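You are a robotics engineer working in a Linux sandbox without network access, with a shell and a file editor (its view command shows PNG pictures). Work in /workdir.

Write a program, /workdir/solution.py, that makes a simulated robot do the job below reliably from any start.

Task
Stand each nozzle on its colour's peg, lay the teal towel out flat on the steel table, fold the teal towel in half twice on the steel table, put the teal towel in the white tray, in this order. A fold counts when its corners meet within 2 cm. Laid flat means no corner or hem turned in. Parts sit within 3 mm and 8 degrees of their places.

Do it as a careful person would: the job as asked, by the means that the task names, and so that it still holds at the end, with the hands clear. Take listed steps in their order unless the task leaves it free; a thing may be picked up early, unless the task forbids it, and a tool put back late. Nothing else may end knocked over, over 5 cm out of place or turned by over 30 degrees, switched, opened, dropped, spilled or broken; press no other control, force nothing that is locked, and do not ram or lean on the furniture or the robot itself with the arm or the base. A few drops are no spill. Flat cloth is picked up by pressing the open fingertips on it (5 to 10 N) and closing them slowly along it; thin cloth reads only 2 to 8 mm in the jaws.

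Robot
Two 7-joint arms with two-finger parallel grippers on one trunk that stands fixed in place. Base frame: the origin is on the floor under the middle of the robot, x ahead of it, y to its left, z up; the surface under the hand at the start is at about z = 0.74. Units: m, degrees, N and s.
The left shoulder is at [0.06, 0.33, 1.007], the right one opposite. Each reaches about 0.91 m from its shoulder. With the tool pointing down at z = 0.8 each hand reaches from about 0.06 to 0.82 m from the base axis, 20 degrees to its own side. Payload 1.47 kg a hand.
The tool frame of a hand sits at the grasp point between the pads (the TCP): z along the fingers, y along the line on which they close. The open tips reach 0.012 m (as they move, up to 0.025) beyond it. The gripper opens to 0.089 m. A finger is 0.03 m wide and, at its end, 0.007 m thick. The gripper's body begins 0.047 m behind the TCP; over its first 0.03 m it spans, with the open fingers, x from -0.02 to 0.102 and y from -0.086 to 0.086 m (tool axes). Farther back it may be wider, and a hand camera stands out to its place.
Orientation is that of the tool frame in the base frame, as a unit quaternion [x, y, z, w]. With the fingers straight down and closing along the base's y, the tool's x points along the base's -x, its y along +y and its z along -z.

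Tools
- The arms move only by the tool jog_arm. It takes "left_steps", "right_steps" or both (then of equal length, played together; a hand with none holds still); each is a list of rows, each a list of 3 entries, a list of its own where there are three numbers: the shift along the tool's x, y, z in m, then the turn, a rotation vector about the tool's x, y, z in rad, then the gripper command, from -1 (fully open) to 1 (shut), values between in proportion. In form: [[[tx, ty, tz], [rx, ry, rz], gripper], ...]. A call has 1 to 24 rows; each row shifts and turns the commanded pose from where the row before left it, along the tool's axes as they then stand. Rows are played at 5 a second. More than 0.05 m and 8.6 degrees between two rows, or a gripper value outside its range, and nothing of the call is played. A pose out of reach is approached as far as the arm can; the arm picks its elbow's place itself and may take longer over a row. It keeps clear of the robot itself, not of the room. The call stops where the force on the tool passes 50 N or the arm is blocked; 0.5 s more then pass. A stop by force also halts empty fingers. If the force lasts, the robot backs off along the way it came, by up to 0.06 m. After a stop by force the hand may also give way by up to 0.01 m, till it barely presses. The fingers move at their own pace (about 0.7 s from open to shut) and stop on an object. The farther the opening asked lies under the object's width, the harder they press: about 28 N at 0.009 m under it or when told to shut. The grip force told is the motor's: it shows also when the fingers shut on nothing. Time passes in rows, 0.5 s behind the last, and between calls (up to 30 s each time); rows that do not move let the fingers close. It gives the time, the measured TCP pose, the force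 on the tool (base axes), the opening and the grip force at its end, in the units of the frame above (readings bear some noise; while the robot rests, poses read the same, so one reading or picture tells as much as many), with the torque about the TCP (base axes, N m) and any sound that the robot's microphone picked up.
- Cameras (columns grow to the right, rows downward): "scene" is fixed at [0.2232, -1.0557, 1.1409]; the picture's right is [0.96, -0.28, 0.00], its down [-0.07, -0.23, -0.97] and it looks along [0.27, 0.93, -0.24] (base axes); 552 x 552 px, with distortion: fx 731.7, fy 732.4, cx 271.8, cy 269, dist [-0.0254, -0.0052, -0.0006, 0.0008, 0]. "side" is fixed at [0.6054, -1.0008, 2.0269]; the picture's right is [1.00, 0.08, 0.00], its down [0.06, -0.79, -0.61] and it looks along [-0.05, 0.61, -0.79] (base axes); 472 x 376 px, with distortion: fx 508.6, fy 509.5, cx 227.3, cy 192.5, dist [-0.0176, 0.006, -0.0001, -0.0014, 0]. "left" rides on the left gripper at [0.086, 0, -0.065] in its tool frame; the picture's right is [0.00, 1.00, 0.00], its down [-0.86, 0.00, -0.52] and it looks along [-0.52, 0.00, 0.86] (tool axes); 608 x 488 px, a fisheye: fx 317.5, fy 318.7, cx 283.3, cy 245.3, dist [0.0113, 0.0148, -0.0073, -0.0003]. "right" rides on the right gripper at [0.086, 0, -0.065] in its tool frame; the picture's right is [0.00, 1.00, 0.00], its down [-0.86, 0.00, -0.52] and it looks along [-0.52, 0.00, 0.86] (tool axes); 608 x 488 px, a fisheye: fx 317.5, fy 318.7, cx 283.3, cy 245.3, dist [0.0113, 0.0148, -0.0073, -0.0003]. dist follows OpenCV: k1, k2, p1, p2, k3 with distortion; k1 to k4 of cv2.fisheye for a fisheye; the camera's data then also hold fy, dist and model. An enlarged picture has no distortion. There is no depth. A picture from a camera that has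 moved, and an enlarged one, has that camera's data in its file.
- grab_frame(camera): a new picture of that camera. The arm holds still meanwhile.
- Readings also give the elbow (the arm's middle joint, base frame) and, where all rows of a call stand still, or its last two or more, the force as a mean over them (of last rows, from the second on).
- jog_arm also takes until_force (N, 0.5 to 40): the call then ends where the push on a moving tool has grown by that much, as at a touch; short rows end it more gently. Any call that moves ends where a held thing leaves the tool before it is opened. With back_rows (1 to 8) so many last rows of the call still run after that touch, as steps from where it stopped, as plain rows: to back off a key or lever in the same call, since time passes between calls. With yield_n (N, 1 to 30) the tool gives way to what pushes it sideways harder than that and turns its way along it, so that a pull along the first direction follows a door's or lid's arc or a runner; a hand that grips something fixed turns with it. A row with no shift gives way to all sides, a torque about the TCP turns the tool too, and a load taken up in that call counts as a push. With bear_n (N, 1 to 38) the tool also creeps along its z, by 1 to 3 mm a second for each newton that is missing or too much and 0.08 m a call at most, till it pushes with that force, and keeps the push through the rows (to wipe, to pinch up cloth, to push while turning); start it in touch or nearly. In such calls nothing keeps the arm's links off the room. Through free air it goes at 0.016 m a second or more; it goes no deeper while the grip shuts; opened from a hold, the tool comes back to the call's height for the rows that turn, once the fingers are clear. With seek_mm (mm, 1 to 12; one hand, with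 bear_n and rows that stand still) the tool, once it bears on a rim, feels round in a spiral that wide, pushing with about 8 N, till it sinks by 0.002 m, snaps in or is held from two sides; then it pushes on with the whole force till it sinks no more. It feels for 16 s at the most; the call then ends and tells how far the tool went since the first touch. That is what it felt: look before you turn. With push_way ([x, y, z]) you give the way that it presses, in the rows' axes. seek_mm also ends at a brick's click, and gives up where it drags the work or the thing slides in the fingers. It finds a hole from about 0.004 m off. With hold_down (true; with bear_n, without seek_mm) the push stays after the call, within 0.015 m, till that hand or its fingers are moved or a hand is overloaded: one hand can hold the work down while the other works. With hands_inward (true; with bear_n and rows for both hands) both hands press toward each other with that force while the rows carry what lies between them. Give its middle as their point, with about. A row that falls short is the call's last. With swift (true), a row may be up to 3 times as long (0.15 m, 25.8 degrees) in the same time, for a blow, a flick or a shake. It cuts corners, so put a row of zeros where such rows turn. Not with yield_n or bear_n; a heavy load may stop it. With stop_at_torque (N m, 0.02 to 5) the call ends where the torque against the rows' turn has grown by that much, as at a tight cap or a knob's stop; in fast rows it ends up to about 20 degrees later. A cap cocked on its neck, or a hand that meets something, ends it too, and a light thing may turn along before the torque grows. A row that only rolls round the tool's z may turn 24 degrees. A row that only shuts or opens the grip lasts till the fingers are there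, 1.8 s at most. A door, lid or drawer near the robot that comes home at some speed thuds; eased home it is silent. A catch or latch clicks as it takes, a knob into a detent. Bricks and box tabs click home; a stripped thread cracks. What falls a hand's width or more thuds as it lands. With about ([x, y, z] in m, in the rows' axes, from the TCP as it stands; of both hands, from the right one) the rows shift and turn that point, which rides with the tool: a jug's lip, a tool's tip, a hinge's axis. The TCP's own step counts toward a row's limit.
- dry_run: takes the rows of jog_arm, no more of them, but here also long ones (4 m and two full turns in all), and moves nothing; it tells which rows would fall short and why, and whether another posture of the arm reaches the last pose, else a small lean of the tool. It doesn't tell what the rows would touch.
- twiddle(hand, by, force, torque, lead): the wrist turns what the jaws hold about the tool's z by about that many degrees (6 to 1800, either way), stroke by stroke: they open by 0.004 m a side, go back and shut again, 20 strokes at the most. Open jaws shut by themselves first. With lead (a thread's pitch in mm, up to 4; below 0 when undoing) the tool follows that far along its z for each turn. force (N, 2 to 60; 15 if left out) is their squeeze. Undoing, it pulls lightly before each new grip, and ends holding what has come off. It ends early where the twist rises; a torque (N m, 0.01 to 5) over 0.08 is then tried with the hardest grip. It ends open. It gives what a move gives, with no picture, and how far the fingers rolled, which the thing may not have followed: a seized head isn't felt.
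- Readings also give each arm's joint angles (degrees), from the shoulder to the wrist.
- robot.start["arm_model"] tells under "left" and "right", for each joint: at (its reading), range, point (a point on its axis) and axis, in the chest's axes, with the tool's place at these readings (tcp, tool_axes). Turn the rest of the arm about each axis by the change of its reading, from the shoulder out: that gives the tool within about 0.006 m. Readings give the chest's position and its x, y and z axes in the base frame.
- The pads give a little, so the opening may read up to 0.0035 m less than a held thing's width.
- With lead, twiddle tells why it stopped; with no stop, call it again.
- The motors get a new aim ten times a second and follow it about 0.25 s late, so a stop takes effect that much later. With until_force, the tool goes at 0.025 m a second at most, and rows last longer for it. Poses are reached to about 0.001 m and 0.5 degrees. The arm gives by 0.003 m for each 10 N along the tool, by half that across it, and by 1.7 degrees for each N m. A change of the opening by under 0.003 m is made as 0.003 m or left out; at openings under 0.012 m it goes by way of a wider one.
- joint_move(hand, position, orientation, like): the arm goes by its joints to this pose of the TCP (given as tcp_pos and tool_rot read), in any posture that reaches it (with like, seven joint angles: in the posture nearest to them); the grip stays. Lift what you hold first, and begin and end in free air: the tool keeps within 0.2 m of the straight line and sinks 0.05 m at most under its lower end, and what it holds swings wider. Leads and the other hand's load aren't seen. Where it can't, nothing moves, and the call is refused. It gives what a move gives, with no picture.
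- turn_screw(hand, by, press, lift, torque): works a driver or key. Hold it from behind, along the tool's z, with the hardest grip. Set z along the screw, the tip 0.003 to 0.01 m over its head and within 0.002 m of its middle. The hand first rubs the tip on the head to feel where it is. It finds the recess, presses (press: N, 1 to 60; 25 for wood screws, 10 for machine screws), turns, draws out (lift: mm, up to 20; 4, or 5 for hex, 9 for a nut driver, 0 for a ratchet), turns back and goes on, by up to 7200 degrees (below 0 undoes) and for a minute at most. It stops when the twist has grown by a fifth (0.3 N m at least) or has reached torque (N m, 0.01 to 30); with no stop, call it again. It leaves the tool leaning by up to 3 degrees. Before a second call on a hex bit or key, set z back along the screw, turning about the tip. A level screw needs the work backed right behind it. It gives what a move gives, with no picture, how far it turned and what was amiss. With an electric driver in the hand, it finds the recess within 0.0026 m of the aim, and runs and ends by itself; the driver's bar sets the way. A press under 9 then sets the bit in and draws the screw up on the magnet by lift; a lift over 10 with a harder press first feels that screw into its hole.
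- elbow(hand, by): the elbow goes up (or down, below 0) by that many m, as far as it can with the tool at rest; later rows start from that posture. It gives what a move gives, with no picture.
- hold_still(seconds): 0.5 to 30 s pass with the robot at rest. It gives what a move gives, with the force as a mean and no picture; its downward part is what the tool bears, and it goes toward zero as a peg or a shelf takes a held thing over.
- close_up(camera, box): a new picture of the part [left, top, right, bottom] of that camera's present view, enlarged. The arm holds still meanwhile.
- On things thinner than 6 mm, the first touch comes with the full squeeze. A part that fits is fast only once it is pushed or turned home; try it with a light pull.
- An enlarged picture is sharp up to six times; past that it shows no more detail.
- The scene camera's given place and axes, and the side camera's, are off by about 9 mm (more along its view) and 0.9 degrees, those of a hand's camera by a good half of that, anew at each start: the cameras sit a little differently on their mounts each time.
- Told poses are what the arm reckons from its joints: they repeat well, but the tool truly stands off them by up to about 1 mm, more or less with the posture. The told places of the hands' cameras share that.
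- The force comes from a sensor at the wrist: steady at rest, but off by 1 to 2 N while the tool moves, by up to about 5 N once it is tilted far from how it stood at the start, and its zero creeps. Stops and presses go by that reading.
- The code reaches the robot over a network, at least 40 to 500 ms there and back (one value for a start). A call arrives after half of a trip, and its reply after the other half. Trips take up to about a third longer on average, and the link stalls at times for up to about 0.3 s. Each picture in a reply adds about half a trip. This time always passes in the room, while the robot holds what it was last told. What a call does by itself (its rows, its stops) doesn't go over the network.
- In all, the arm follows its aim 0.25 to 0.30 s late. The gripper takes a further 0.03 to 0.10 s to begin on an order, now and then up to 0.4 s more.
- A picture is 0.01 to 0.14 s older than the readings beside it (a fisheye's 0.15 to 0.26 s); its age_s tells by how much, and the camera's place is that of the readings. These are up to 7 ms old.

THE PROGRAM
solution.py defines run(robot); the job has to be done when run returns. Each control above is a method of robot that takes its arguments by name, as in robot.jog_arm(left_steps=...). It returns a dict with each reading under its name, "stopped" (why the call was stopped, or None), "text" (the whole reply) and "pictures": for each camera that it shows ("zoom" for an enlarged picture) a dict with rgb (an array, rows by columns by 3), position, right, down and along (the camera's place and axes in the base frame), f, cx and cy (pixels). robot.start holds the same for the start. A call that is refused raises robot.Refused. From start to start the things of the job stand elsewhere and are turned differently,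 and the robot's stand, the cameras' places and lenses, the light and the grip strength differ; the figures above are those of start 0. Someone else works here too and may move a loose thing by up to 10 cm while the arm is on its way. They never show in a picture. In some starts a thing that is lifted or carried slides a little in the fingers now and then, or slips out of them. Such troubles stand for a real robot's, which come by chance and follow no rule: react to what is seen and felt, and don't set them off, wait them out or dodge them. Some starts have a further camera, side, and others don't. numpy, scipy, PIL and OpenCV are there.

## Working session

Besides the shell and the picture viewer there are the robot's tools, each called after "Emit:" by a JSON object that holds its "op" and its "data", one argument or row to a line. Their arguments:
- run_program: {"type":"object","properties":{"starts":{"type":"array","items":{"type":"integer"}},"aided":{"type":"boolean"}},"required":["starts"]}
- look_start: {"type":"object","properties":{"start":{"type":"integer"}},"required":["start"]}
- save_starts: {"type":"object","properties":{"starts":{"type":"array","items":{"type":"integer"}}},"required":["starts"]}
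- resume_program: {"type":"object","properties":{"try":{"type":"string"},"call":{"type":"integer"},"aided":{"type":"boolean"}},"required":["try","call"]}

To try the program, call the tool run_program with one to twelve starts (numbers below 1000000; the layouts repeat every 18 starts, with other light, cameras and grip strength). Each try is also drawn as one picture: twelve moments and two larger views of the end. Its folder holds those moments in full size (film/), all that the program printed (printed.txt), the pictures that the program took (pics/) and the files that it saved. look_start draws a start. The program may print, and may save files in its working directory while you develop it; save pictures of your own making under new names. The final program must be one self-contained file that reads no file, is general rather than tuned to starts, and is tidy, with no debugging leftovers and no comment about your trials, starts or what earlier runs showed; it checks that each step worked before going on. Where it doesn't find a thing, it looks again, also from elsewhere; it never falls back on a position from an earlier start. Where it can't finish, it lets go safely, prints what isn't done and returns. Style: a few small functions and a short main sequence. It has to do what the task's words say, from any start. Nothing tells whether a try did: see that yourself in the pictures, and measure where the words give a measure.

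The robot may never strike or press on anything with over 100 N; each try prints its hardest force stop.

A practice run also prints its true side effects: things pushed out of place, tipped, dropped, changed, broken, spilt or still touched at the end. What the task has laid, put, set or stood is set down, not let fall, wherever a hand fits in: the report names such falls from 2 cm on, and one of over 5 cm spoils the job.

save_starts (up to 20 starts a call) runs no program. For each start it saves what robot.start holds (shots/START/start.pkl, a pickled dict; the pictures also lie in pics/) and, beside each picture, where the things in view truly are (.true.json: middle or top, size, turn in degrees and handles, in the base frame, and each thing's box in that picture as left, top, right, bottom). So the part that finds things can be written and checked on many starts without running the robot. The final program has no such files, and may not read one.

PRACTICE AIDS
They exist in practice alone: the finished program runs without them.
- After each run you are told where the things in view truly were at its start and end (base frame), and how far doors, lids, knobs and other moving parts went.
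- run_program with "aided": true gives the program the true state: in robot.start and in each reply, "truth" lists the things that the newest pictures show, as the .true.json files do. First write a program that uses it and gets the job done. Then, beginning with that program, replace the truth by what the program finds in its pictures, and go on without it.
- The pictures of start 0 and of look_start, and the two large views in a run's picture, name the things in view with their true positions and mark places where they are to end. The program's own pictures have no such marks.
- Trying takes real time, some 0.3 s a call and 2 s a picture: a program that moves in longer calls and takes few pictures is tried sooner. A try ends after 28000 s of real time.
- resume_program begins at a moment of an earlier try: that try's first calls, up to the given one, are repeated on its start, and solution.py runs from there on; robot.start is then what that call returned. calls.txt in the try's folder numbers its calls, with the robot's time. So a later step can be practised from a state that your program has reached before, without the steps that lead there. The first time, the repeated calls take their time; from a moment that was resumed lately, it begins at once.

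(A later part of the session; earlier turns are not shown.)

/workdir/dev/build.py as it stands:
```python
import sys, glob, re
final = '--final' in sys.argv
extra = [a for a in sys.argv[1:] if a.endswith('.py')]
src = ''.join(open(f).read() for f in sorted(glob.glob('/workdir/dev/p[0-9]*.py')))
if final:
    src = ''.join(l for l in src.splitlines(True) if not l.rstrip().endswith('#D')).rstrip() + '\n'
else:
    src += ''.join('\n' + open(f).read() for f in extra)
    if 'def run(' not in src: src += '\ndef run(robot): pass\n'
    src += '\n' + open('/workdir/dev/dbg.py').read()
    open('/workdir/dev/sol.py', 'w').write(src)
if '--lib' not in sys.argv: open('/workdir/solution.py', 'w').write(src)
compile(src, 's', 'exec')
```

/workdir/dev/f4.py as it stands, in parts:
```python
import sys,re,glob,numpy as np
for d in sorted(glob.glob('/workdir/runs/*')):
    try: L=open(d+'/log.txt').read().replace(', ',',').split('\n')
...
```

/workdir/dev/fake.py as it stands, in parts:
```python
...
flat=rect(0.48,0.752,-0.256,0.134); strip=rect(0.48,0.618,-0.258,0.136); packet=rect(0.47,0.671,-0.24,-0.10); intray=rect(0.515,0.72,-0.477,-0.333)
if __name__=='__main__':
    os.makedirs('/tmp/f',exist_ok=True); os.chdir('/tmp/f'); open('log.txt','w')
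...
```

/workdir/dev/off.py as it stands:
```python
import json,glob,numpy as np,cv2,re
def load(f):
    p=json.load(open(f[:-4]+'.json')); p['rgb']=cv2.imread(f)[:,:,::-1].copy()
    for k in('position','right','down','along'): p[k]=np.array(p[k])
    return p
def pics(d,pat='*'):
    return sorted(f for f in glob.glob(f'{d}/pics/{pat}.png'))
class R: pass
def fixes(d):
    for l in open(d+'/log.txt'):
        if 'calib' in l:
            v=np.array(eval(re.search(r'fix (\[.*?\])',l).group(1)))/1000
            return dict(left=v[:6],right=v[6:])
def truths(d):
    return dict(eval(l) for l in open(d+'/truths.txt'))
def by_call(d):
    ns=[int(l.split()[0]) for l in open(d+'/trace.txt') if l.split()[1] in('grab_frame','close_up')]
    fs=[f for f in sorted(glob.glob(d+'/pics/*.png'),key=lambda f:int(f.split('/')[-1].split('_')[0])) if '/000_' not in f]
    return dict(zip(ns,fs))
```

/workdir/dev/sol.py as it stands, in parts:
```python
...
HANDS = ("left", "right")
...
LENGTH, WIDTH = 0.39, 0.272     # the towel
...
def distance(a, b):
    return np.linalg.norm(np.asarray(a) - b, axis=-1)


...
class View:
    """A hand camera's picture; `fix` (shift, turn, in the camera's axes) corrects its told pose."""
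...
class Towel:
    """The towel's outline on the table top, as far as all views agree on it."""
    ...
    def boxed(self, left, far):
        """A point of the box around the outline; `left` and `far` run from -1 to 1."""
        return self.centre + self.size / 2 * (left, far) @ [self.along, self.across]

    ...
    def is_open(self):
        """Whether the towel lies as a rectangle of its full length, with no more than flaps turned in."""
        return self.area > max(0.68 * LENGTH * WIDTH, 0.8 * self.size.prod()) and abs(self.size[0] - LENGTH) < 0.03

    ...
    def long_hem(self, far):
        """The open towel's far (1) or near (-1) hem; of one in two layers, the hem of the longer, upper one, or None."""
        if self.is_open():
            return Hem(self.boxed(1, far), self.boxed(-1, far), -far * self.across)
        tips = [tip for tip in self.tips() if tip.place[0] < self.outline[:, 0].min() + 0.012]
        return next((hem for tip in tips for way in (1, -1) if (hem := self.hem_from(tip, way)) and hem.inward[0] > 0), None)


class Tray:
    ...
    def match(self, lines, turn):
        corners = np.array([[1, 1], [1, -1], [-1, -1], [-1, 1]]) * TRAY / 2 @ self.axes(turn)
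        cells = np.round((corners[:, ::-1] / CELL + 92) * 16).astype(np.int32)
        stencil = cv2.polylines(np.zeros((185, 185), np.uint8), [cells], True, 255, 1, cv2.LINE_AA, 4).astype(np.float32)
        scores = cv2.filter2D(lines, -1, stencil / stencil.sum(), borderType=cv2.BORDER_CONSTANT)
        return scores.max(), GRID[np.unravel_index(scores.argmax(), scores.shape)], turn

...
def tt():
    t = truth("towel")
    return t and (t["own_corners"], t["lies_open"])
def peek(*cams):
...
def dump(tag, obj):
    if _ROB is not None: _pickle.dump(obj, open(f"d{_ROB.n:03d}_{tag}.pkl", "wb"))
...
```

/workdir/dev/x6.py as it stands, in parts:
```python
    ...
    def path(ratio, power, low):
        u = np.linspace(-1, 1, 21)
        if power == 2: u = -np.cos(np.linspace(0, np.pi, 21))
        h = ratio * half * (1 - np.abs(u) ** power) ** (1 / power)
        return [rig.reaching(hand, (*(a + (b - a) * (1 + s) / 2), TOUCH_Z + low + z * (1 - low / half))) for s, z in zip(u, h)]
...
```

View /workdir/pics/v.png

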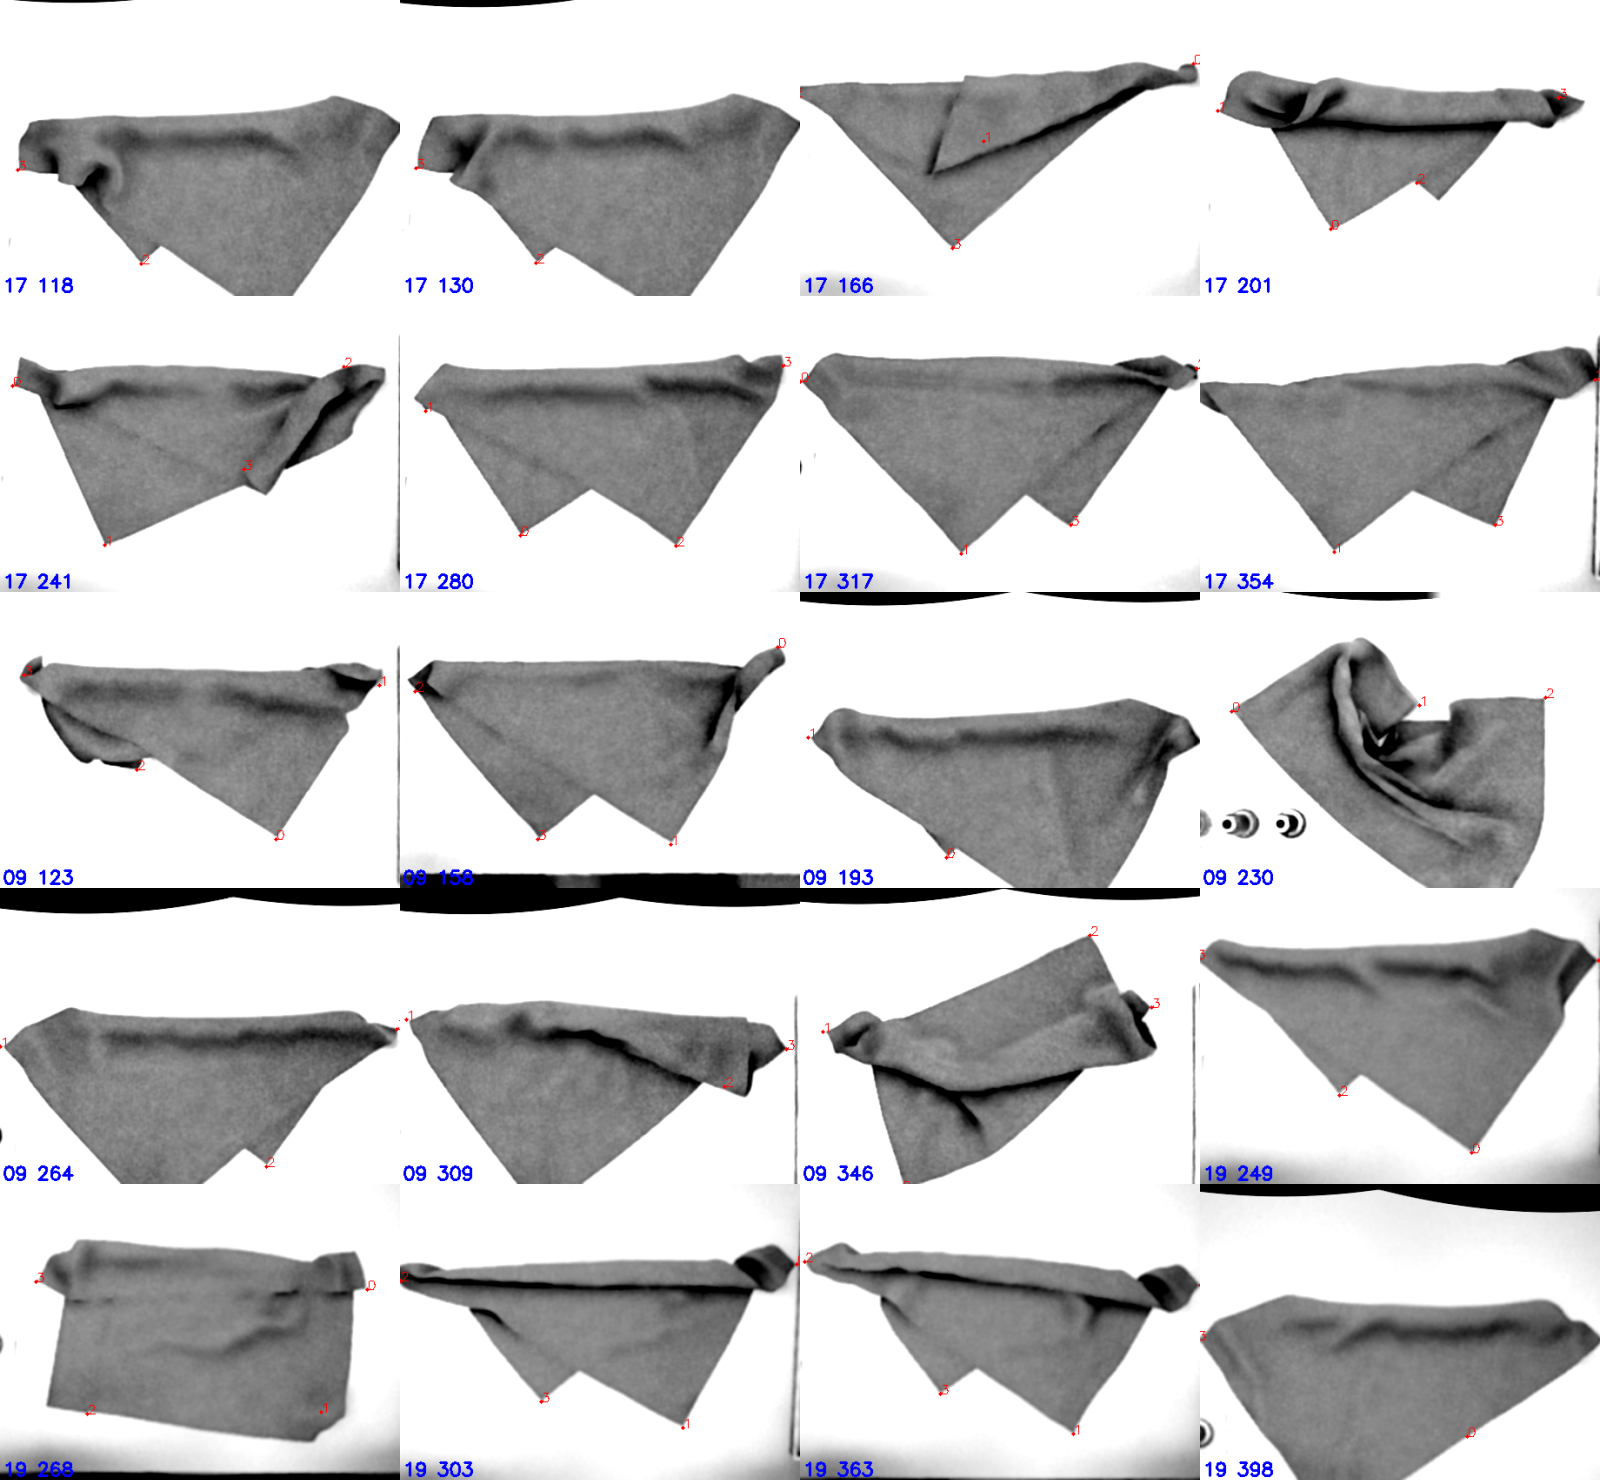

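```bash
cd /workdir/dev; cat p3*.py p4*.py
```

```text
# ---------------------------------------------------------------- survey

def disc_centre(view, outline):
    points = view.on_plane(outline, DISC_Z)
    fit = least_squares(lambda p: distance(points, p[:2]) - p[2], [*points.mean(0), DISC_RADIUS],
                        loss="cauchy", f_scale=0.0004, x_scale=0.001)
    on_circle = np.mean(np.abs(fit.fun) < 0.0012)
    return fit.x[:2] if on_circle > 0.6 and abs(fit.x[2] - DISC_RADIUS) < 0.002 else None


def find_pegs(view):
    """The four discs, one of each colour, in an evenly spaced row; None if they are not all seen."""
    discs = [[centre for _, outline in view.blobs(colour, DISC_Z, 5e-4)
              if (centre := disc_centre(view, outline)) is not None] for colour in COLOURS]
    for row in itertools.product(*discs):
        row = np.array(row)
        steps = np.diff(row[np.argsort(row[:, np.ptp(row, axis=0).argmax()])], axis=0)
        if distance(steps, steps.mean(0)).max() < 0.005 and 0.04 < np.linalg.norm(steps.mean(0)) < 0.08:
            return row
    return None


def calibrate(rig, shots, pegs):
    """Fit the hand cameras' mounting errors and the pegs' places to the discs seen in (hand, view) shots."""
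    sightings = []
    for hand, view in shots:
        for index, colour in enumerate(COLOURS):
            for place, outline in view.blobs(colour, DISC_Z, 5e-4):
                if distance(place, pegs[index]) < 0.03 and (centre := disc_centre(view, outline)) is not None:
                    sightings.append((HANDS.index(hand), view.picture, index, view.project([*centre, DISC_Z])))

    def misfit(p):
        fixes, places = p[:12].reshape(2, 6), p[12:].reshape(4, 2)
        errors = [View(picture, fixes[hand]).on_plane(pixel, DISC_Z) - places[index]
                  for hand, picture, index, pixel in sightings]
        return np.r_[np.ravel(errors) / 0.0004, (fixes / np.repeat([0.004, 0.008], 3)).ravel(),
                     (places - pegs).ravel() / 0.03]

    fit = least_squares(misfit, np.r_[np.zeros(12), pegs.ravel()], loss="soft_l1", f_scale=2, x_scale=0.001)
    rig.fix = dict(zip(HANDS, fit.x[:12].reshape(2, 6)))
    note("calib", len(sightings), [s[0] for s in sightings].count(1), "rms mm", np.sqrt(np.mean(fit.fun[:-20] ** 2)) * 0.4, "fix", fit.x[:12] * 1000, "pegs", fit.x[12:])  #D
    return fit.x[12:].reshape(4, 2)


def table_edge(view, start, outward):
    """How far from `start` the table ends in the direction `outward`: the sharpest long step into the dark."""
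    reach = np.arange(0.06, 0.3, 0.002)
    along = np.linspace(-0.08, 0.08, 41)[:, None, None] * np.array([outward[1], -outward[0]])
    band = view.sample(view.balanced, start + reach[:, None] * outward + along, TABLE)
    level = np.log(band + 0.05)
    drop = np.median((level[:, :-4] - level[:, 4:]).max(-1) * (band[:, 4:].sum(-1) > 0), 0)
    first = np.argmax(drop > min(0.18, 0.7 * drop.max()))
    return reach[2:-2][first + drop[first:first + 5].argmax()]


class Bench:
    """The fixed things: the pegs, the table's front edge and the wall along its left edge."""

    def __init__(self, pegs, view):
        self.pegs = dict(zip(COLOURS, pegs))
        self.rack = pegs.mean(0)
        self.front = self.rack[0] - table_edge(view, self.rack, np.array([-1, 0]))
        self.wall = self.rack[1] + table_edge(view, self.rack + [0, 0.06], np.array([0, 1])) + 0.06 + WALL_GAP
        self.middle = pegs[:, 1].min() - 0.058 - LENGTH / 2     # of the place where the towel is to be spread
        self.tray_moved = np.zeros(2)                           # by the robot: along y, and its turn


def turn_cameras_outward(rig):
    """The wrists start near a joint limit, where the elbows would swing wide: turn them before going anywhere."""
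    ways = {}
    for hand in HANDS:
        yaw, goal = rig.aim[hand][3], 180 * SIDE[hand]
        ways[hand] = [rig.pose(hand, yaw=yaw + 0.22 * (goal - yaw)),
                      rig.pose(hand, HOME[hand][:3], yaw=yaw + 0.5 * (goal - yaw)), HOME[hand]]
    rig.move({hand: way[:1] for hand, way in ways.items()}, swift=True)
    rig.move({hand: way[1:] for hand, way in ways.items()}, swift=True)


def survey(rig):
    """Find the pegs, and calibrate both hand cameras on them from several sides."""
    shots = [(hand, View(rig.robot.start["pictures"][hand], rig.fix[hand])) for hand in HANDS]
    turn_cameras_outward(rig)
    pegs = find_pegs(shots[0][1])
    for place in ((0.42, 0.26, 1.0), (0.55, 0.28, 0.98), (0.45, 0.12, 1.0), (0.34, 0.28, 0.98)):
        if pegs is None:
            rig.go("left", place, lean=(20, 0))
            pegs = find_pegs(rig.look("left"))
    if pegs is None:
        raise Unfinished("the pegs were not found")
    x, y = pegs.mean(0)
    for hand, at, yaw, lean in (("left", (x, y - 0.06, 0.96), 90, (0, 0)),
                                ("left", (x + 0.01, y, 0.86), 180, (5, 0)),
                                ("left", (x - 0.06, y, 0.98), 180, (12, 0))):
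        rig.go(hand, at, yaw=yaw, lean=lean, swift=True)
        shots.append((hand, rig.look(hand)))
    overview = shots[-1][1].picture
    for at, yaw, lean in (((x - 0.06, y - 0.30, 0.98), -180, (20, 20)), ((x - 0.03, y - 0.26, 0.90), -260, (5, 15))):
        rig.go("right", at, yaw=yaw, lean=lean, swift=True)
        shots.append(("right", rig.look("right")))
    rig.move({"right": [HOME["right"]]}, swift=True)
    pegs = calibrate(rig, shots, pegs)
    bench = Bench(pegs, View(overview, rig.fix["left"]))
    rig.arms["left"].room = bench.wall
    return bench


# ---------------------------------------------------------------- nozzles

UP = np.array([0.0, 0.0, 1.0])
GRIP_Z = TABLE + 0.042          # TCP height at which the fingertips hold a standing nozzle's body
LYING_Z = TABLE + TIPS + 0.003  # and that for one that has fallen over
NOZZLE_GAP = 0.046
ELBOW_IN = (15, 12, -12, 130, 5, 40, 5)     # joint angles of the left arm, well away from the wall
Sighting = namedtuple("Sighting", "place misfit outline")       # the misfit is that of a standing nozzle


def body_misfit(view, outline, middle, axis):
    """How far (pixels) a patch's hull lies from that of a nozzle's body, leaving out the end behind its neck."""
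    across = unit(np.cross(axis, [0.3, 0.8, 0.1]))
    ring = BODY_RADIUS * heading(np.arange(0, 360, 10)) @ [across, np.cross(axis, across)]
    ends = middle + np.outer([-0.5, 0.5], axis) * BODY_LENGTH
    rims = view.project(np.vstack([ends[0] + ring, ends[1] + ring]))
    foot, neck = view.project(ends)
    ways = heading(bearing(neck - foot) + np.linspace(70, 290, 23)).T
    return (outline @ ways).max(0) + 0.3 - (rims @ ways).max(0)


def fit_standing(view, outline, base=TABLE):
    z = base + BODY_MIDDLE
    fit = least_squares(lambda p: body_misfit(view, outline, np.r_[p, z], UP), view.on_plane(outline.mean(0), z),
                        loss="soft_l1", f_scale=0.7, diff_step=1e-4)
    scale = distance(view.origin, np.r_[fit.x, z]) / view.focal[0]
    return fit.x, np.sqrt(np.mean(fit.fun ** 2)) * scale


def rod(place, radius, low, high):
    return [(*(place + radius * way), z) for way in heading(np.arange(0, 360, 15)) for z in (low, high)]


def find_nozzle(view, bench, colour):
    """The nozzle of this colour where it is loose on the table; None if it is not seen there."""
    peg = bench.pegs[colour]
    without = rod(peg, DISC_RADIUS + 0.003, DISC_Z - 0.003, DISC_Z), rod(peg, 0.007, DISC_Z, DISC_Z + PEG_HEIGHT + 0.002)
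    seen = [Sighting(*fit_standing(view, outline), outline)
            for place, outline in view.blobs(colour, TABLE + BODY_MIDDLE, 1.2e-4, without)
            if bench.front - 0.02 < place[0] < bench.front + 0.55 and bench.middle - 0.3 < place[1] < bench.wall + 0.01]
    note("   find", colour, [s[:2] for s in seen], (truth(colour) or {}).get("centre"))  #D
    return min((one for one in seen if one.misfit < 0.004), key=lambda one: one.misfit, default=None)


def peg_is_bare(view, bench, colour):
    disc = bench.pegs[colour] + np.arange(0.002, 0.015, 0.002)[:, None, None] * heading(np.arange(0, 360, 10))
    note("   bare", colour, view.sample(view.mask(colour), disc, DISC_Z).mean())  #D
    return view.sample(view.mask(colour), disc, DISC_Z).mean() > 0.87


def plan_grasp(bench, place, others, z=GRIP_Z, gap=NOZZLE_GAP, yaws=range(60, 271, 15), tilts=range(-32, 33, 8)):
    """The hand's (room, yaw, lean) that reaches a nozzle and keeps off its neighbours, the rack and the wall."""
    plans = []
    obstacles = [(other, 0.014) for other in others] + [(peg, 0.011 if z >= GRIP_Z else 0.02) for peg in bench.pegs.values()]
    for yaw, tilt in itertools.product(yaws, tilts):
        lean = tilt * heading(yaw)
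        outline = attitude(yaw, lean).apply(HAND_OUTLINE) + (*place, z)
        room, body = bench.wall - outline[:, 1].max(), outline[4:]
        for other, radius in obstacles:
            offset = np.abs(heading(np.array([yaw, yaw + 90])) @ (other - place)) - [0.015, gap / 2 + 0.014]
            room = min(room, np.linalg.norm(np.maximum(offset, 0)) + min(offset.max(), 0) - radius,
                       np.maximum(distance(body[:, :2], other) - 0.03, body[:, 2] - TABLE - 0.055).min())
        room -= 0.05 * (not reaches("left", (*place, z + 0.03), lean))
        plans.append((min(room, 0.015) - 1e-5 * abs(yaw - 180) - 2e-4 * abs(tilt), yaw, lean))
    return max(plans, key=lambda plan: plan[0])


def has_nozzle(rig):
    return rig.aim["left"][6] < 0.015 and 0.02 < rig.width("left") < 0.031


def shut_on_nozzle(rig):
    rig.move({"left": [rig.pose("left", gap=gap) for gap in (0.032, 0.012)]})
    note("  grip", rig.aim["left"], rig.width("left"), rig.force("left"))  #D
    return has_nozzle(rig)


def lift_nozzle(rig, place, z):
    """From the pose above it: go down around a nozzle, grip it and lift it over its neighbours."""
    rig.go("left", (*place, z + 0.035))
    rig.go("left", z=z, until_force=6)
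    return (rig.place("left")[2] < z + 0.006 and shut_on_nozzle(rig)
            and rig.go("left", z=z + 0.058, step=0.03) and has_nozzle(rig))


def release_nozzle(rig):
    rig.go("left", gap=max(0.034, min(rig.aim["left"][6], NOZZLE_GAP)))
    rig.go("left", z=max(rig.aim["left"][2], GRIP_Z + 0.07))


def clear_spot(bench, others):
    """A place beside the rack where the hand has room to lean both ways."""
    x = min(bench.rack[0] + np.array([-0.09, 0.09]), key=lambda x: abs(x - 0.52))
    spots = [np.array([x, bench.wall - off]) for off in (0.22, 0.25, 0.28, 0.31)]
    return max(spots, key=lambda spot: min([0.075, *(distance(spot, other) for other in others)]))


def bring_out(rig, bench, place, others):
    """Take a fallen nozzle out of a tight place, by whatever grip there is room for."""
    room, yaw, lean = plan_grasp(bench, place, others, LYING_Z, 0.062)
    z = LYING_Z + 0.0002 * np.linalg.norm(lean)
    note("  bring out", place, room, yaw, lean)  #D
    rig.go("left", (*(place - 0.01 * np.sin(np.radians(lean))), GRIP_Z + 0.06), yaw=yaw, lean=lean, gap=0.062, swift=True)
    rig.go("left", z=z + 0.035)
    rig.go("left", z=z, until_force=6)
    shut_on_nozzle(rig)
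    peek("scene")  #D
    if rig.width("left") > 0.015 and rig.go("left", z=z + 0.058, step=0.03) and rig.go("left", clear_spot(bench, others)):
        rig.go("left", z=z + 0.02)
        rig.go("left", z=z, until_force=3)
    rig.go("left", gap=0.062)
    rig.go("left", z=GRIP_Z + 0.07)


def stand_up(rig, bench, place, axis, others):
    """Take a fallen nozzle to a clear spot, grip it anew with the hand leaning, and swing it upright."""
    aside = 0.007                                        # a grip so far off its middle tells the foot by its width
    room, yaw, lean = max((plan_grasp(bench, place - aside * heading(yaw), others, LYING_Z, 0.04, [yaw], [0])
                           for yaw in axis % 180 + np.array([0, 180]) if 20 < yaw < 310), key=lambda plan: plan[0])
    note("  stand up", place, axis, room)  #D
    if room < -0.002:
        return bring_out(rig, bench, place, others)
    rig.go("left", (*(place - aside * heading(yaw)), GRIP_Z + 0.06), yaw=yaw, lean=lean, gap=0.04, swift=True)
    if not lift_nozzle(rig, place - aside * heading(yaw), LYING_Z):
        return
    tilts = (56, -32) if rig.width("left") > 0.025 else (-32, 56)
    x, y = clear_spot(bench, others)

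    def leaning(tilt, height, gap):
        cos, sin = heading(tilt)
        return rig.pose("left", (x, y + 0.002 - TIPS * sin, TABLE + height + TIPS * cos), yaw=270, lean=(0, tilt), gap=gap)

    if not (rig.go("left", (x, y + aside), yaw=270) and has_nozzle(rig)):
        return
    rig.ease("left", [leaning(tilt, 0.03, 0) for way in ((0, tilts[0]), tilts) for tilt in np.linspace(*way, 8)])
    rig.go("left", z=LYING_Z + 0.01)
    rig.go("left", z=LYING_Z - 0.002, until_force=3)
    rig.go("left", gap=0.036)
    rig.move({"left": [leaning(tilt, 0.002 + 0.015 * abs(heading(tilt)[1]), 0.036) for tilt in np.linspace(0, tilts[0], 8)[1:]]})
    peek("scene")  #D
    if shut_on_nozzle(rig):
        rig.move({"left": [leaning(tilt, 0.034, 0.012) for tilt in np.linspace(*tilts, 7)]})
        rig.move({"left": [leaning(tilts[1], 0.014, 0.012)]}, until_force=3)
        peek("scene")  #D
    rig.go("left", gap=0.04)
    rig.go("left", z=GRIP_Z + 0.13)
    rig.repose("left", rig.pose("left", (x, y - 0.03, 0.95), yaw=180, lean=(0, 0)), ELBOW_IN)


def pick_nozzle(rig, bench, colour, place, others):
    """Look again from just above, as it may have been moved or knocked over, and lift it; gives where it stood, or None."""
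    for _ in range(4):
        _, yaw, lean = plan_grasp(bench, place, others)
        rig.go("left", (*place, GRIP_Z + 0.06), yaw=yaw, lean=lean, gap=NOZZLE_GAP, swift=True)
        seen = find_nozzle(rig.look("left"), bench, colour)
        if seen is None:
            return None
        moved, place = distance(seen.place, place), seen.place
        if moved < 0.008:
            break
    else:
        return None
    if seen.misfit > 0.0009:
        yaw = 270 if reaches("left", (*(place - [0, 0.086]), GRIP_Z + 0.07), (0, 0)) else 200
        rig.go("left", (*(place + 0.086 * heading(yaw)), GRIP_Z + 0.07), yaw=yaw, lean=(0, 0), swift=True)   # camera over it
        view = rig.look("left")
        if (seen := find_nozzle(view, bench, colour)) is None:
            return None
        centre, size, turn = cv2.minAreaRect((view.on_plane(seen.outline, TABLE + 0.017) * 1000).astype(np.float32))
        centre, place = np.array(centre) / 1000, seen.place
        note("  above", centre, size, turn, truth(colour))  #D
        if view.sample(view.mask(colour), centre + 0.002 * heading(np.arange(0, 360, 45))[None], TABLE + 0.017).all():
            return stand_up(rig, bench, centre, turn + 90 * (size[0] < size[1]), others)
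        _, yaw, lean = plan_grasp(bench, place, others)
        rig.go("left", (*place, GRIP_Z + 0.06), yaw=yaw, lean=lean, swift=True)
    return place if lift_nozzle(rig, place, GRIP_Z) else None


def seat_nozzle(rig, place, peg):
    """Slide the nozzle, lifted from `place`, down its peg; one that will not go on is put back."""
    seated, start = GRIP_Z + DISC_Z - TABLE, rig.aim["left"][:2]
    if not (rig.go("left", start + peg - place) and has_nozzle(rig)):
        return False
    rig.go("left", z=seated + PEG_HEIGHT + 0.008)
    rig.go("left", z=seated - 0.005, until_force=5)
    if has_nozzle(rig) and rig.place("left")[2] > seated + 0.004:
        note("  caught", rig.place("left")[2] - seated)  #D
        rig.play({"left": [rig.pose("left")]}, bear_n=8, seek_mm=7)
    note("  seat", rig.place("left"), rig.place("left")[2] - seated, rig.force("left"), rig.width("left"))  #D
    if has_nozzle(rig) and rig.place("left")[2] > seated + 0.02:
        rig.move({"left": [rig.pose("left", z=GRIP_Z + 0.065), rig.pose("left", start, GRIP_Z + 0.065)]})
        rig.go("left", z=GRIP_Z - 0.005, until_force=3)
        return False
    return has_nozzle(rig)


def look_at_rack(rig, bench, shift=(0, 0)):
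    pose = rig.pose("left", (*(bench.rack + shift - [0.06, 0]), 0.98), yaw=180, lean=(12, 0), gap=OPEN)
    if not rig.move({"left": [pose]}, swift=True):
        rig.repose("left", pose, ELBOW_IN)
    return rig.look("left")


def find_loose(rig, bench, view, colours):
    """Sightings of these nozzles; for those that do not show in the view, the table is searched from elsewhere."""
    loose = {}
    for shift in (None, (0.12, -0.03), (0.08, -0.22), (-0.04, -0.12), (0.03, 0.05)):
        view = look_at_rack(rig, bench, shift) if shift else view
        loose.update({colour: seen for colour in colours - set(loose) if (seen := find_nozzle(view, bench, colour))})
        if len(loose) == len(colours):
            break
    return loose


def place_nozzles(rig, bench):
    """Seat the nozzles, standing ones with the most room first; gives the colours of those that are not seated."""
    seated, tries = set(), dict.fromkeys(COLOURS, 0)
    while True:
        view = look_at_rack(rig, bench)
        bare = {colour for colour in COLOURS if peg_is_bare(view, bench, colour)}
        seated -= bare
        loose = len(seated) < len(COLOURS) and find_loose(rig, bench, view, set(COLOURS) - seated)
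        if not loose or min(tries[colour] for colour in loose) >= 12:
            return sorted(bare.union(loose or ()))
        others = {colour: [seen.place for name, seen in loose.items() if name != colour] for colour in loose}
        colour = min(loose, key=lambda name: (tries[name] // 3 + 2 * (loose[name].misfit > 0.0011),
                                              -plan_grasp(bench, loose[name].place, others[name])[0]))
        tries[colour] += 1
        place = pick_nozzle(rig, bench, colour, loose[colour].place, others[colour])
        if place is not None and seat_nozzle(rig, place, bench.pegs[colour]):
            seated.add(colour)
        release_nozzle(rig)
```

```bash
cd /workdir/dev; cat > t31.py <<'E'
"""packet outline measures against the true corner error"""
from sol import *
import off,re,glob,sys,pickle,os
rows=[]
for d in sorted(glob.glob('/workdir/runs/*')):
    r=int(d.split('/')[-1][:3])
    if r<int(sys.argv[1]) or not os.path.exists(d+'/log.txt'): continue
    L=open(d+'/log.txt').read().replace(', ',',').split('\n')
    if 'JOB' in L[0]: continue
    bc=off.by_call(d); fx=off.fixes(d)
    for i,l in enumerate(L):
        m=re.match(r'\[(\d+) \d+s\] (FOLD2|END)',l)
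        if not m or 'corners' not in L[i+1]: continue
        n=int(m.group(1)); c=np.array(eval(L[i+1].split('corners')[1]))*1000; e=np.linalg.norm(c[:,None]-c[None],axis=-1).max()
        if e>60: continue
        views=[View(off.load(bc[k]),fx[h]) for k,h in (zip((n-1,n),HANDS) if m.group(2)=='FOLD2' else [(n,'right')])]
        t=Towel(views)
        near=t.along*-np.sign(t.along[0]); s=-np.sign(t.along[0])
        gaps=[distance(t.outline,t.boxed(s,f)).min()*1000 for f in (1,-1)]
        rows.append((m.group(2),len(views),c[:,2].min(),e,t.size*1000,t.area/t.size.prod(),t.area*1e4,gaps,d.split('/')[-1],n))
for r in sorted(rows,key=lambda r:(r[0],r[3])): print(r[0],'tray' if r[2]>743.5 else '    ',f'e {r[3]:.0f} size {r[4].round(1)} fill {r[5]:.3f} area {r[6]:.0f} box {r[4].prod()/100:.0f} gaps {np.round(r[7])}',r[8],r[9])
E
python build.py --lib; python t31.py 39
```

```text
END tray e 7 size [204. 142.] fill 0.979 area 284 box 290 gaps [7. 9.] 039_start75 255
END tray e 10 size [204.5 147. ] fill 0.972 area 292 box 301 gaps [6. 3.] 039_start82 221
END tray e 11 size [206.9 148.5] fill 0.946 area 290 box 307 gaps [11.  9.] 039_start77 237
END tray e 12 size [206.4 142.1] fill 0.974 area 285 box 293 gaps [4. 3.] 042_start118 257
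END tray e 12 size [204. 148.] fill 0.973 area 294 box 302 gaps [2. 8.] 039_start74 221
END tray e 19 size [204.8 146.1] fill 0.956 area 286 box 299 gaps [10.  4.] 039_start78 304
END tray e 20 size [204.5 141.8] fill 0.976 area 283 box 290 gaps [3. 4.] 039_start72 275
END      e 21 size [211.  148.3] fill 0.931 area 291 box 313 gaps [3. 8.] 042_start115 285
END tray e 23 size [202.6 142.2] fill 0.965 area 278 box 288 gaps [5. 3.] 039_start76 218
END      e 24 size [212. 148.] fill 0.930 area 292 box 314 gaps [8. 3.] 042_start115 301
END      e 25 size [212.5 148.9] fill 0.928 area 294 box 316 gaps [9. 3.] 042_start115 349
END      e 25 size [210.6 148.5] fill 0.937 area 293 box 313 gaps [9. 2.] 042_start115 317
END      e 25 size [210.5 148.2] fill 0.940 area 293 box 312 gaps [9. 2.] 042_start115 333
END      e 28 size [203.3 152.2] fill 0.937 area 290 box 309 gaps [16.  7.] 039_start81 217
END      e 28 size [203.9 154.2] fill 0.924 area 290 box 314 gaps [17.  8.] 039_start81 251
END      e 29 size [205.3 152.3] fill 0.931 area 291 box 313 gaps [18.  8.] 039_start81 234
END      e 33 size [204.1 152.3] fill 0.911 area 283 box 311 gaps [19.  7.] 039_start81 267
END      e 37 size [209.1 150.5] fill 0.899 area 283 box 315 gaps [17.  6.] 039_start81 284
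END      e 41 size [211.2 162.2] fill 0.869 area 298 box 343 gaps [11. 19.] 042_start113 260
FOLD2      e 6 size [200. 138.] fill 0.980 area 271 box 276 gaps [4. 4.] 040_start94 247
FOLD2      e 7 size [202. 138.] fill 0.975 area 272 box 279 gaps [6. 6.] 040_start94 265
FOLD2      e 10 size [199.7 142. ] fill 0.972 area 275 box 284 gaps [3. 6.] 040_start99 212
FOLD2      e 11 size [200.  141.9] fill 0.949 area 269 box 284 gaps [13.  5.] 039_start77 220
FOLD2      e 11 size [200. 138.] fill 0.969 area 267 box 276 gaps [8. 6.] 039_start78 287
FOLD2      e 12 size [199.7 144.6] fill 0.958 area 277 box 289 gaps [4. 7.] 040_start99 194
FOLD2      e 12 size [201.3 136.9] fill 0.964 area 266 box 276 gaps [ 5. 12.] 039_start75 238
FOLD2      e 12 size [201.  138.3] fill 0.975 area 271 box 278 gaps [5. 4.] 042_start118 224
FOLD2      e 14 size [198. 144.] fill 0.962 area 274 box 285 gaps [3. 8.] 040_start105 184
FOLD2      e 14 size [199.6 146.1] fill 0.950 area 277 box 292 gaps [9. 3.] 040_start105 220
FOLD2      e 16 size [199.5 148.9] fill 0.935 area 278 box 297 gaps [6. 6.] 040_start99 176
FOLD2      e 16 size [200.1 137.6] fill 0.980 area 270 box 275 gaps [3. 4.] 042_start118 240
FOLD2      e 16 size [198. 144.] fill 0.968 area 276 box 285 gaps [3. 8.] 040_start105 202
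FOLD2      e 17 size [200.2 140.8] fill 0.954 area 269 box 282 gaps [13.  4.] 042_start115 235
FOLD2      e 17 size [200. 140.] fill 0.974 area 273 box 280 gaps [4. 8.] 042_start118 208
FOLD2      e 18 size [202. 146.] fill 0.953 area 281 box 295 gaps [ 6. 10.] 040_start99 158
FOLD2      e 18 size [204.1 142.2] fill 0.943 area 274 box 290 gaps [16.  7.] 042_start115 247
FOLD2      e 19 size [200.  151.1] fill 0.936 area 283 box 302 gaps [13.  3.] 042_start118 192
FOLD2      e 19 size [199.7 144.1] fill 0.940 area 270 box 288 gaps [13.  2.] 040_start105 166
FOLD2      e 20 size [199.2 152.5] fill 0.935 area 284 box 304 gaps [16.  5.] 039_start82 204
FOLD2      e 20 size [206. 142.] fill 0.948 area 277 box 293 gaps [ 9. 16.] 042_start115 260
FOLD2      e 21 size [202. 140.] fill 0.950 area 269 box 283 gaps [4. 8.] 039_start72 258
FOLD2      e 21 size [208.5 142.6] fill 0.943 area 280 box 297 gaps [16.  8.] 042_start115 272
FOLD2      e 22 size [200.9 153.6] fill 0.929 area 287 box 309 gaps [19.  5.] 039_start74 204
FOLD2      e 24 size [204.2 150.4] fill 0.917 area 281 box 307 gaps [11. 19.] 040_start94 229
FOLD2      e 29 size [204. 152.] fill 0.927 area 287 box 310 gaps [18. 10.] 039_start81 204
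FOLD2      e 32 size [210.6 150. ] fill 0.899 area 284 box 316 gaps [24.  9.] 042_start113 247
FOLD2      e 32 size [208.7 149.9] fill 0.904 area 283 box 313 gaps [22.  7.] 042_start113 235
FOLD2      e 33 size [207.3 148.8] fill 0.911 area 281 box 308 gaps [21.  7.] 042_start113 211
FOLD2      e 33 size [209.8 150.2] fill 0.901 area 284 box 315 gaps [24.  9.] 042_start113 223
FOLD2      e 39 size [200.4 143.7] fill 0.911 area 262 box 288 gaps [10.  4.] 039_start76 201
FOLD2      e 43 size [202. 162.] fill 0.884 area 289 box 327 gaps [17. 22.] 040_start94 283
```

```bash
cd /workdir/dev; cat > t32.py <<'E'
"""cache of spread states: masks only"""
from sol import *
import off,re,glob,sys,pickle,os
from multiprocessing import Pool
def one(d):
    L=open(d+'/log.txt').read().replace(', ',',').split('\n'); out=[]
    if 'JOB' in L[0]: return out
    bc=off.by_call(d); fx=off.fixes(d); T=off.truths(d); last='start'
    for i,l in enumerate(L):
        t=re.sub(r'.*?\] +','',l,count=1)
        if t.startswith('first'): last='diagonal'
        if t.startswith('hem -1'): last='flip'
        if t.startswith('hem 1'): last='smooth'
        if t.startswith('plough '): last='plough'
        if t.startswith('thin') and last in('flip','smooth'): last='miss'
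        m=re.match(r'\[(\d+) \d+s\] SPREAD',l)
        if not m: continue
        n=int(m.group(1)); tw=Towel([View(off.load(bc[k]),fx[h]) for k,h in zip((n-1,n),HANDS)]); tw.views=None
        tr=[x for x in T[n] if 'towel' in x['name']]
        out.append((d.split('/')[-1],n,last,tw.__dict__,np.array(tr[0]['own_corners']) if tr else None))
    return out
if __name__=='__main__':
    ds=[d for d in sorted(glob.glob('/workdir/runs/*')) if int(d.split('/')[-1][:3])>=int(sys.argv[1]) and os.path.exists(d+'/log.txt')]
    S=sum(Pool(6).map(one,ds),[]); pickle.dump(S,open('sp.pkl','wb')); print(len(S))
E
python t32.py 39; cat > t33.py <<'E'
from sol import *
import pickle
S=pickle.load(open('sp.pkl','rb'))
def T(d): t=Towel.__new__(Towel); t.__dict__.update(d); return t
for r,n,last,d,c in S:
    t=T(d)
    if last in('flip','plough','smooth') and not t.is_open(): print(r,n,last,round(t.area/LENGTH/WIDTH,2),t.size.round(3),round(t.area/t.size.prod(),2),bool(t.long_hem(-1)))
import collections; print(collections.Counter(s[2] for s in S))
E
python t33.py
```

```text
309
039_start73 175 flip 0.39 [0.364 0.193] 0.59 False
039_start73 251 plough 0.73 [0.385 0.258] 0.77 False
039_start73 357 plough 0.65 [0.384 0.266] 0.68 False
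039_start73 409 flip 0.39 [0.408 0.168] 0.6 False
039_start79 258 smooth 0.26 [0.224 0.136] 0.91 False
039_start89 250 flip 0.53 [0.337 0.221] 0.76 False
039_start89 332 plough 0.67 [0.377 0.27 ] 0.7 False
040_start100 89 plough 0.74 [0.39  0.268] 0.75 True
040_start100 141 flip 0.68 [0.391 0.223] 0.83 True
040_start106 150 flip 0.58 [0.39  0.218] 0.73 True
040_start90 81 flip 0.46 [0.363 0.162] 0.83 False
040_start93 103 plough 0.76 [0.356 0.258] 0.88 False
040_start94 90 plough 0.78 [0.389 0.273] 0.78 True
040_start95 88 plough 0.76 [0.391 0.271] 0.76 True
040_start95 153 flip 0.67 [0.38  0.231] 0.81 False
042_start109 230 plough 0.61 [0.382 0.255] 0.66 False
042_start110 205 flip 0.36 [0.347 0.187] 0.6 False
042_start112 134 flip 0.73 [0.359 0.242] 0.89 False
042_start114 263 flip 0.49 [0.351 0.183] 0.81 False
042_start116 268 plough 0.79 [0.394 0.269] 0.79 False
042_start119 268 flip 0.65 [0.372 0.217] 0.85 False
Counter({'diagonal': 100, 'plough': 74, 'flip': 52, 'start': 36, 'smooth': 26, 'miss': 21})
```

```bash
cd /workdir/runs; grep -H "LOST" */log.txt | cut -c1-120 | tail; grep -H "drawn" */log.txt | grep -E "0\.000|\[0\.[],]" | head; grep -lE "left the tool|slipped|thud" 0[2-4]*/trace.txt | head -30; grep -hE "leaves|left the|thud" 042_start119/trace.txt | sed 's/.*STOP/STOP/' | cut -c1-300 | head
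```

```text
010_start19/log.txt:[117 206s] LOST in stretch 0.1907 0.0028 0.
011_start38/log.txt:[399 690s] LOST in stretch 0.4482 0. 0.0096
011_start43/log.txt:[202 327s] LOST in stretch 0.3239 0.0024 0.
019_start37/log.txt:[109 207s] LOST in stretch 0.336 0.0005 0.0019
019_start37/log.txt:[280 587s] LOST in stretch 0.3051 0.0029 0.
019_start41/log.txt:[166 296s] LOST in stretch 0.2887 0.0033 0.
019_start42/log.txt:[181 272s] LOST in stretch 0.3356 0. 0.002
019_start43/log.txt:[281 475s] LOST in stretch 0.3358 0. 0.0028
025_start71/log.txt:[224 408s] LOST 0.2678 0.0023 0.
039_start78/log.txt:[152 261s] LOST 0.4343 0. 0.002
025_start54/trace.txt
025_start55/trace.txt
025_start58/trace.txt
025_start59/trace.txt
025_start60/trace.txt
025_start61/trace.txt
025_start62/trace.txt
025_start63/trace.txt
025_start71/trace.txt
026_start57/trace.txt
026_start61/trace.txt
026_start62/trace.txt
026_start63/trace.txt
026_start64/trace.txt
026_start65/trace.txt
026_start67/trace.txt
026_start71/trace.txt
036_start67/trace.txt
039_start72/trace.txt
039_start73/trace.txt
039_start74/trace.txt
039_start75/trace.txt
039_start76/trace.txt
039_start77/trace.txt
039_start78/trace.txt
039_start79/trace.txt
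039_start80/trace.txt
039_start81/trace.txt
039_start82/trace.txt
040_start100/trace.txt
STOP stopped in row 2 (left hand): the held thing left the tool; the commanded pose is now the measured one | stopped in row 2 (left hand): the held thing left the tool; the commanded pose is now the measured one
STOP stopped in row 2 (left hand): the held thing left the tool; the commanded pose is now the measured one | stopped in row 2 (left hand): the held thing left the tool; the commanded pose is now the measured one
STOP stopped in row 4 (left hand): the held thing left the tool; the commanded pose is now the measured one | stopped in row 4 (left hand): the held thing left the tool; the commanded pose is now the measured one
```

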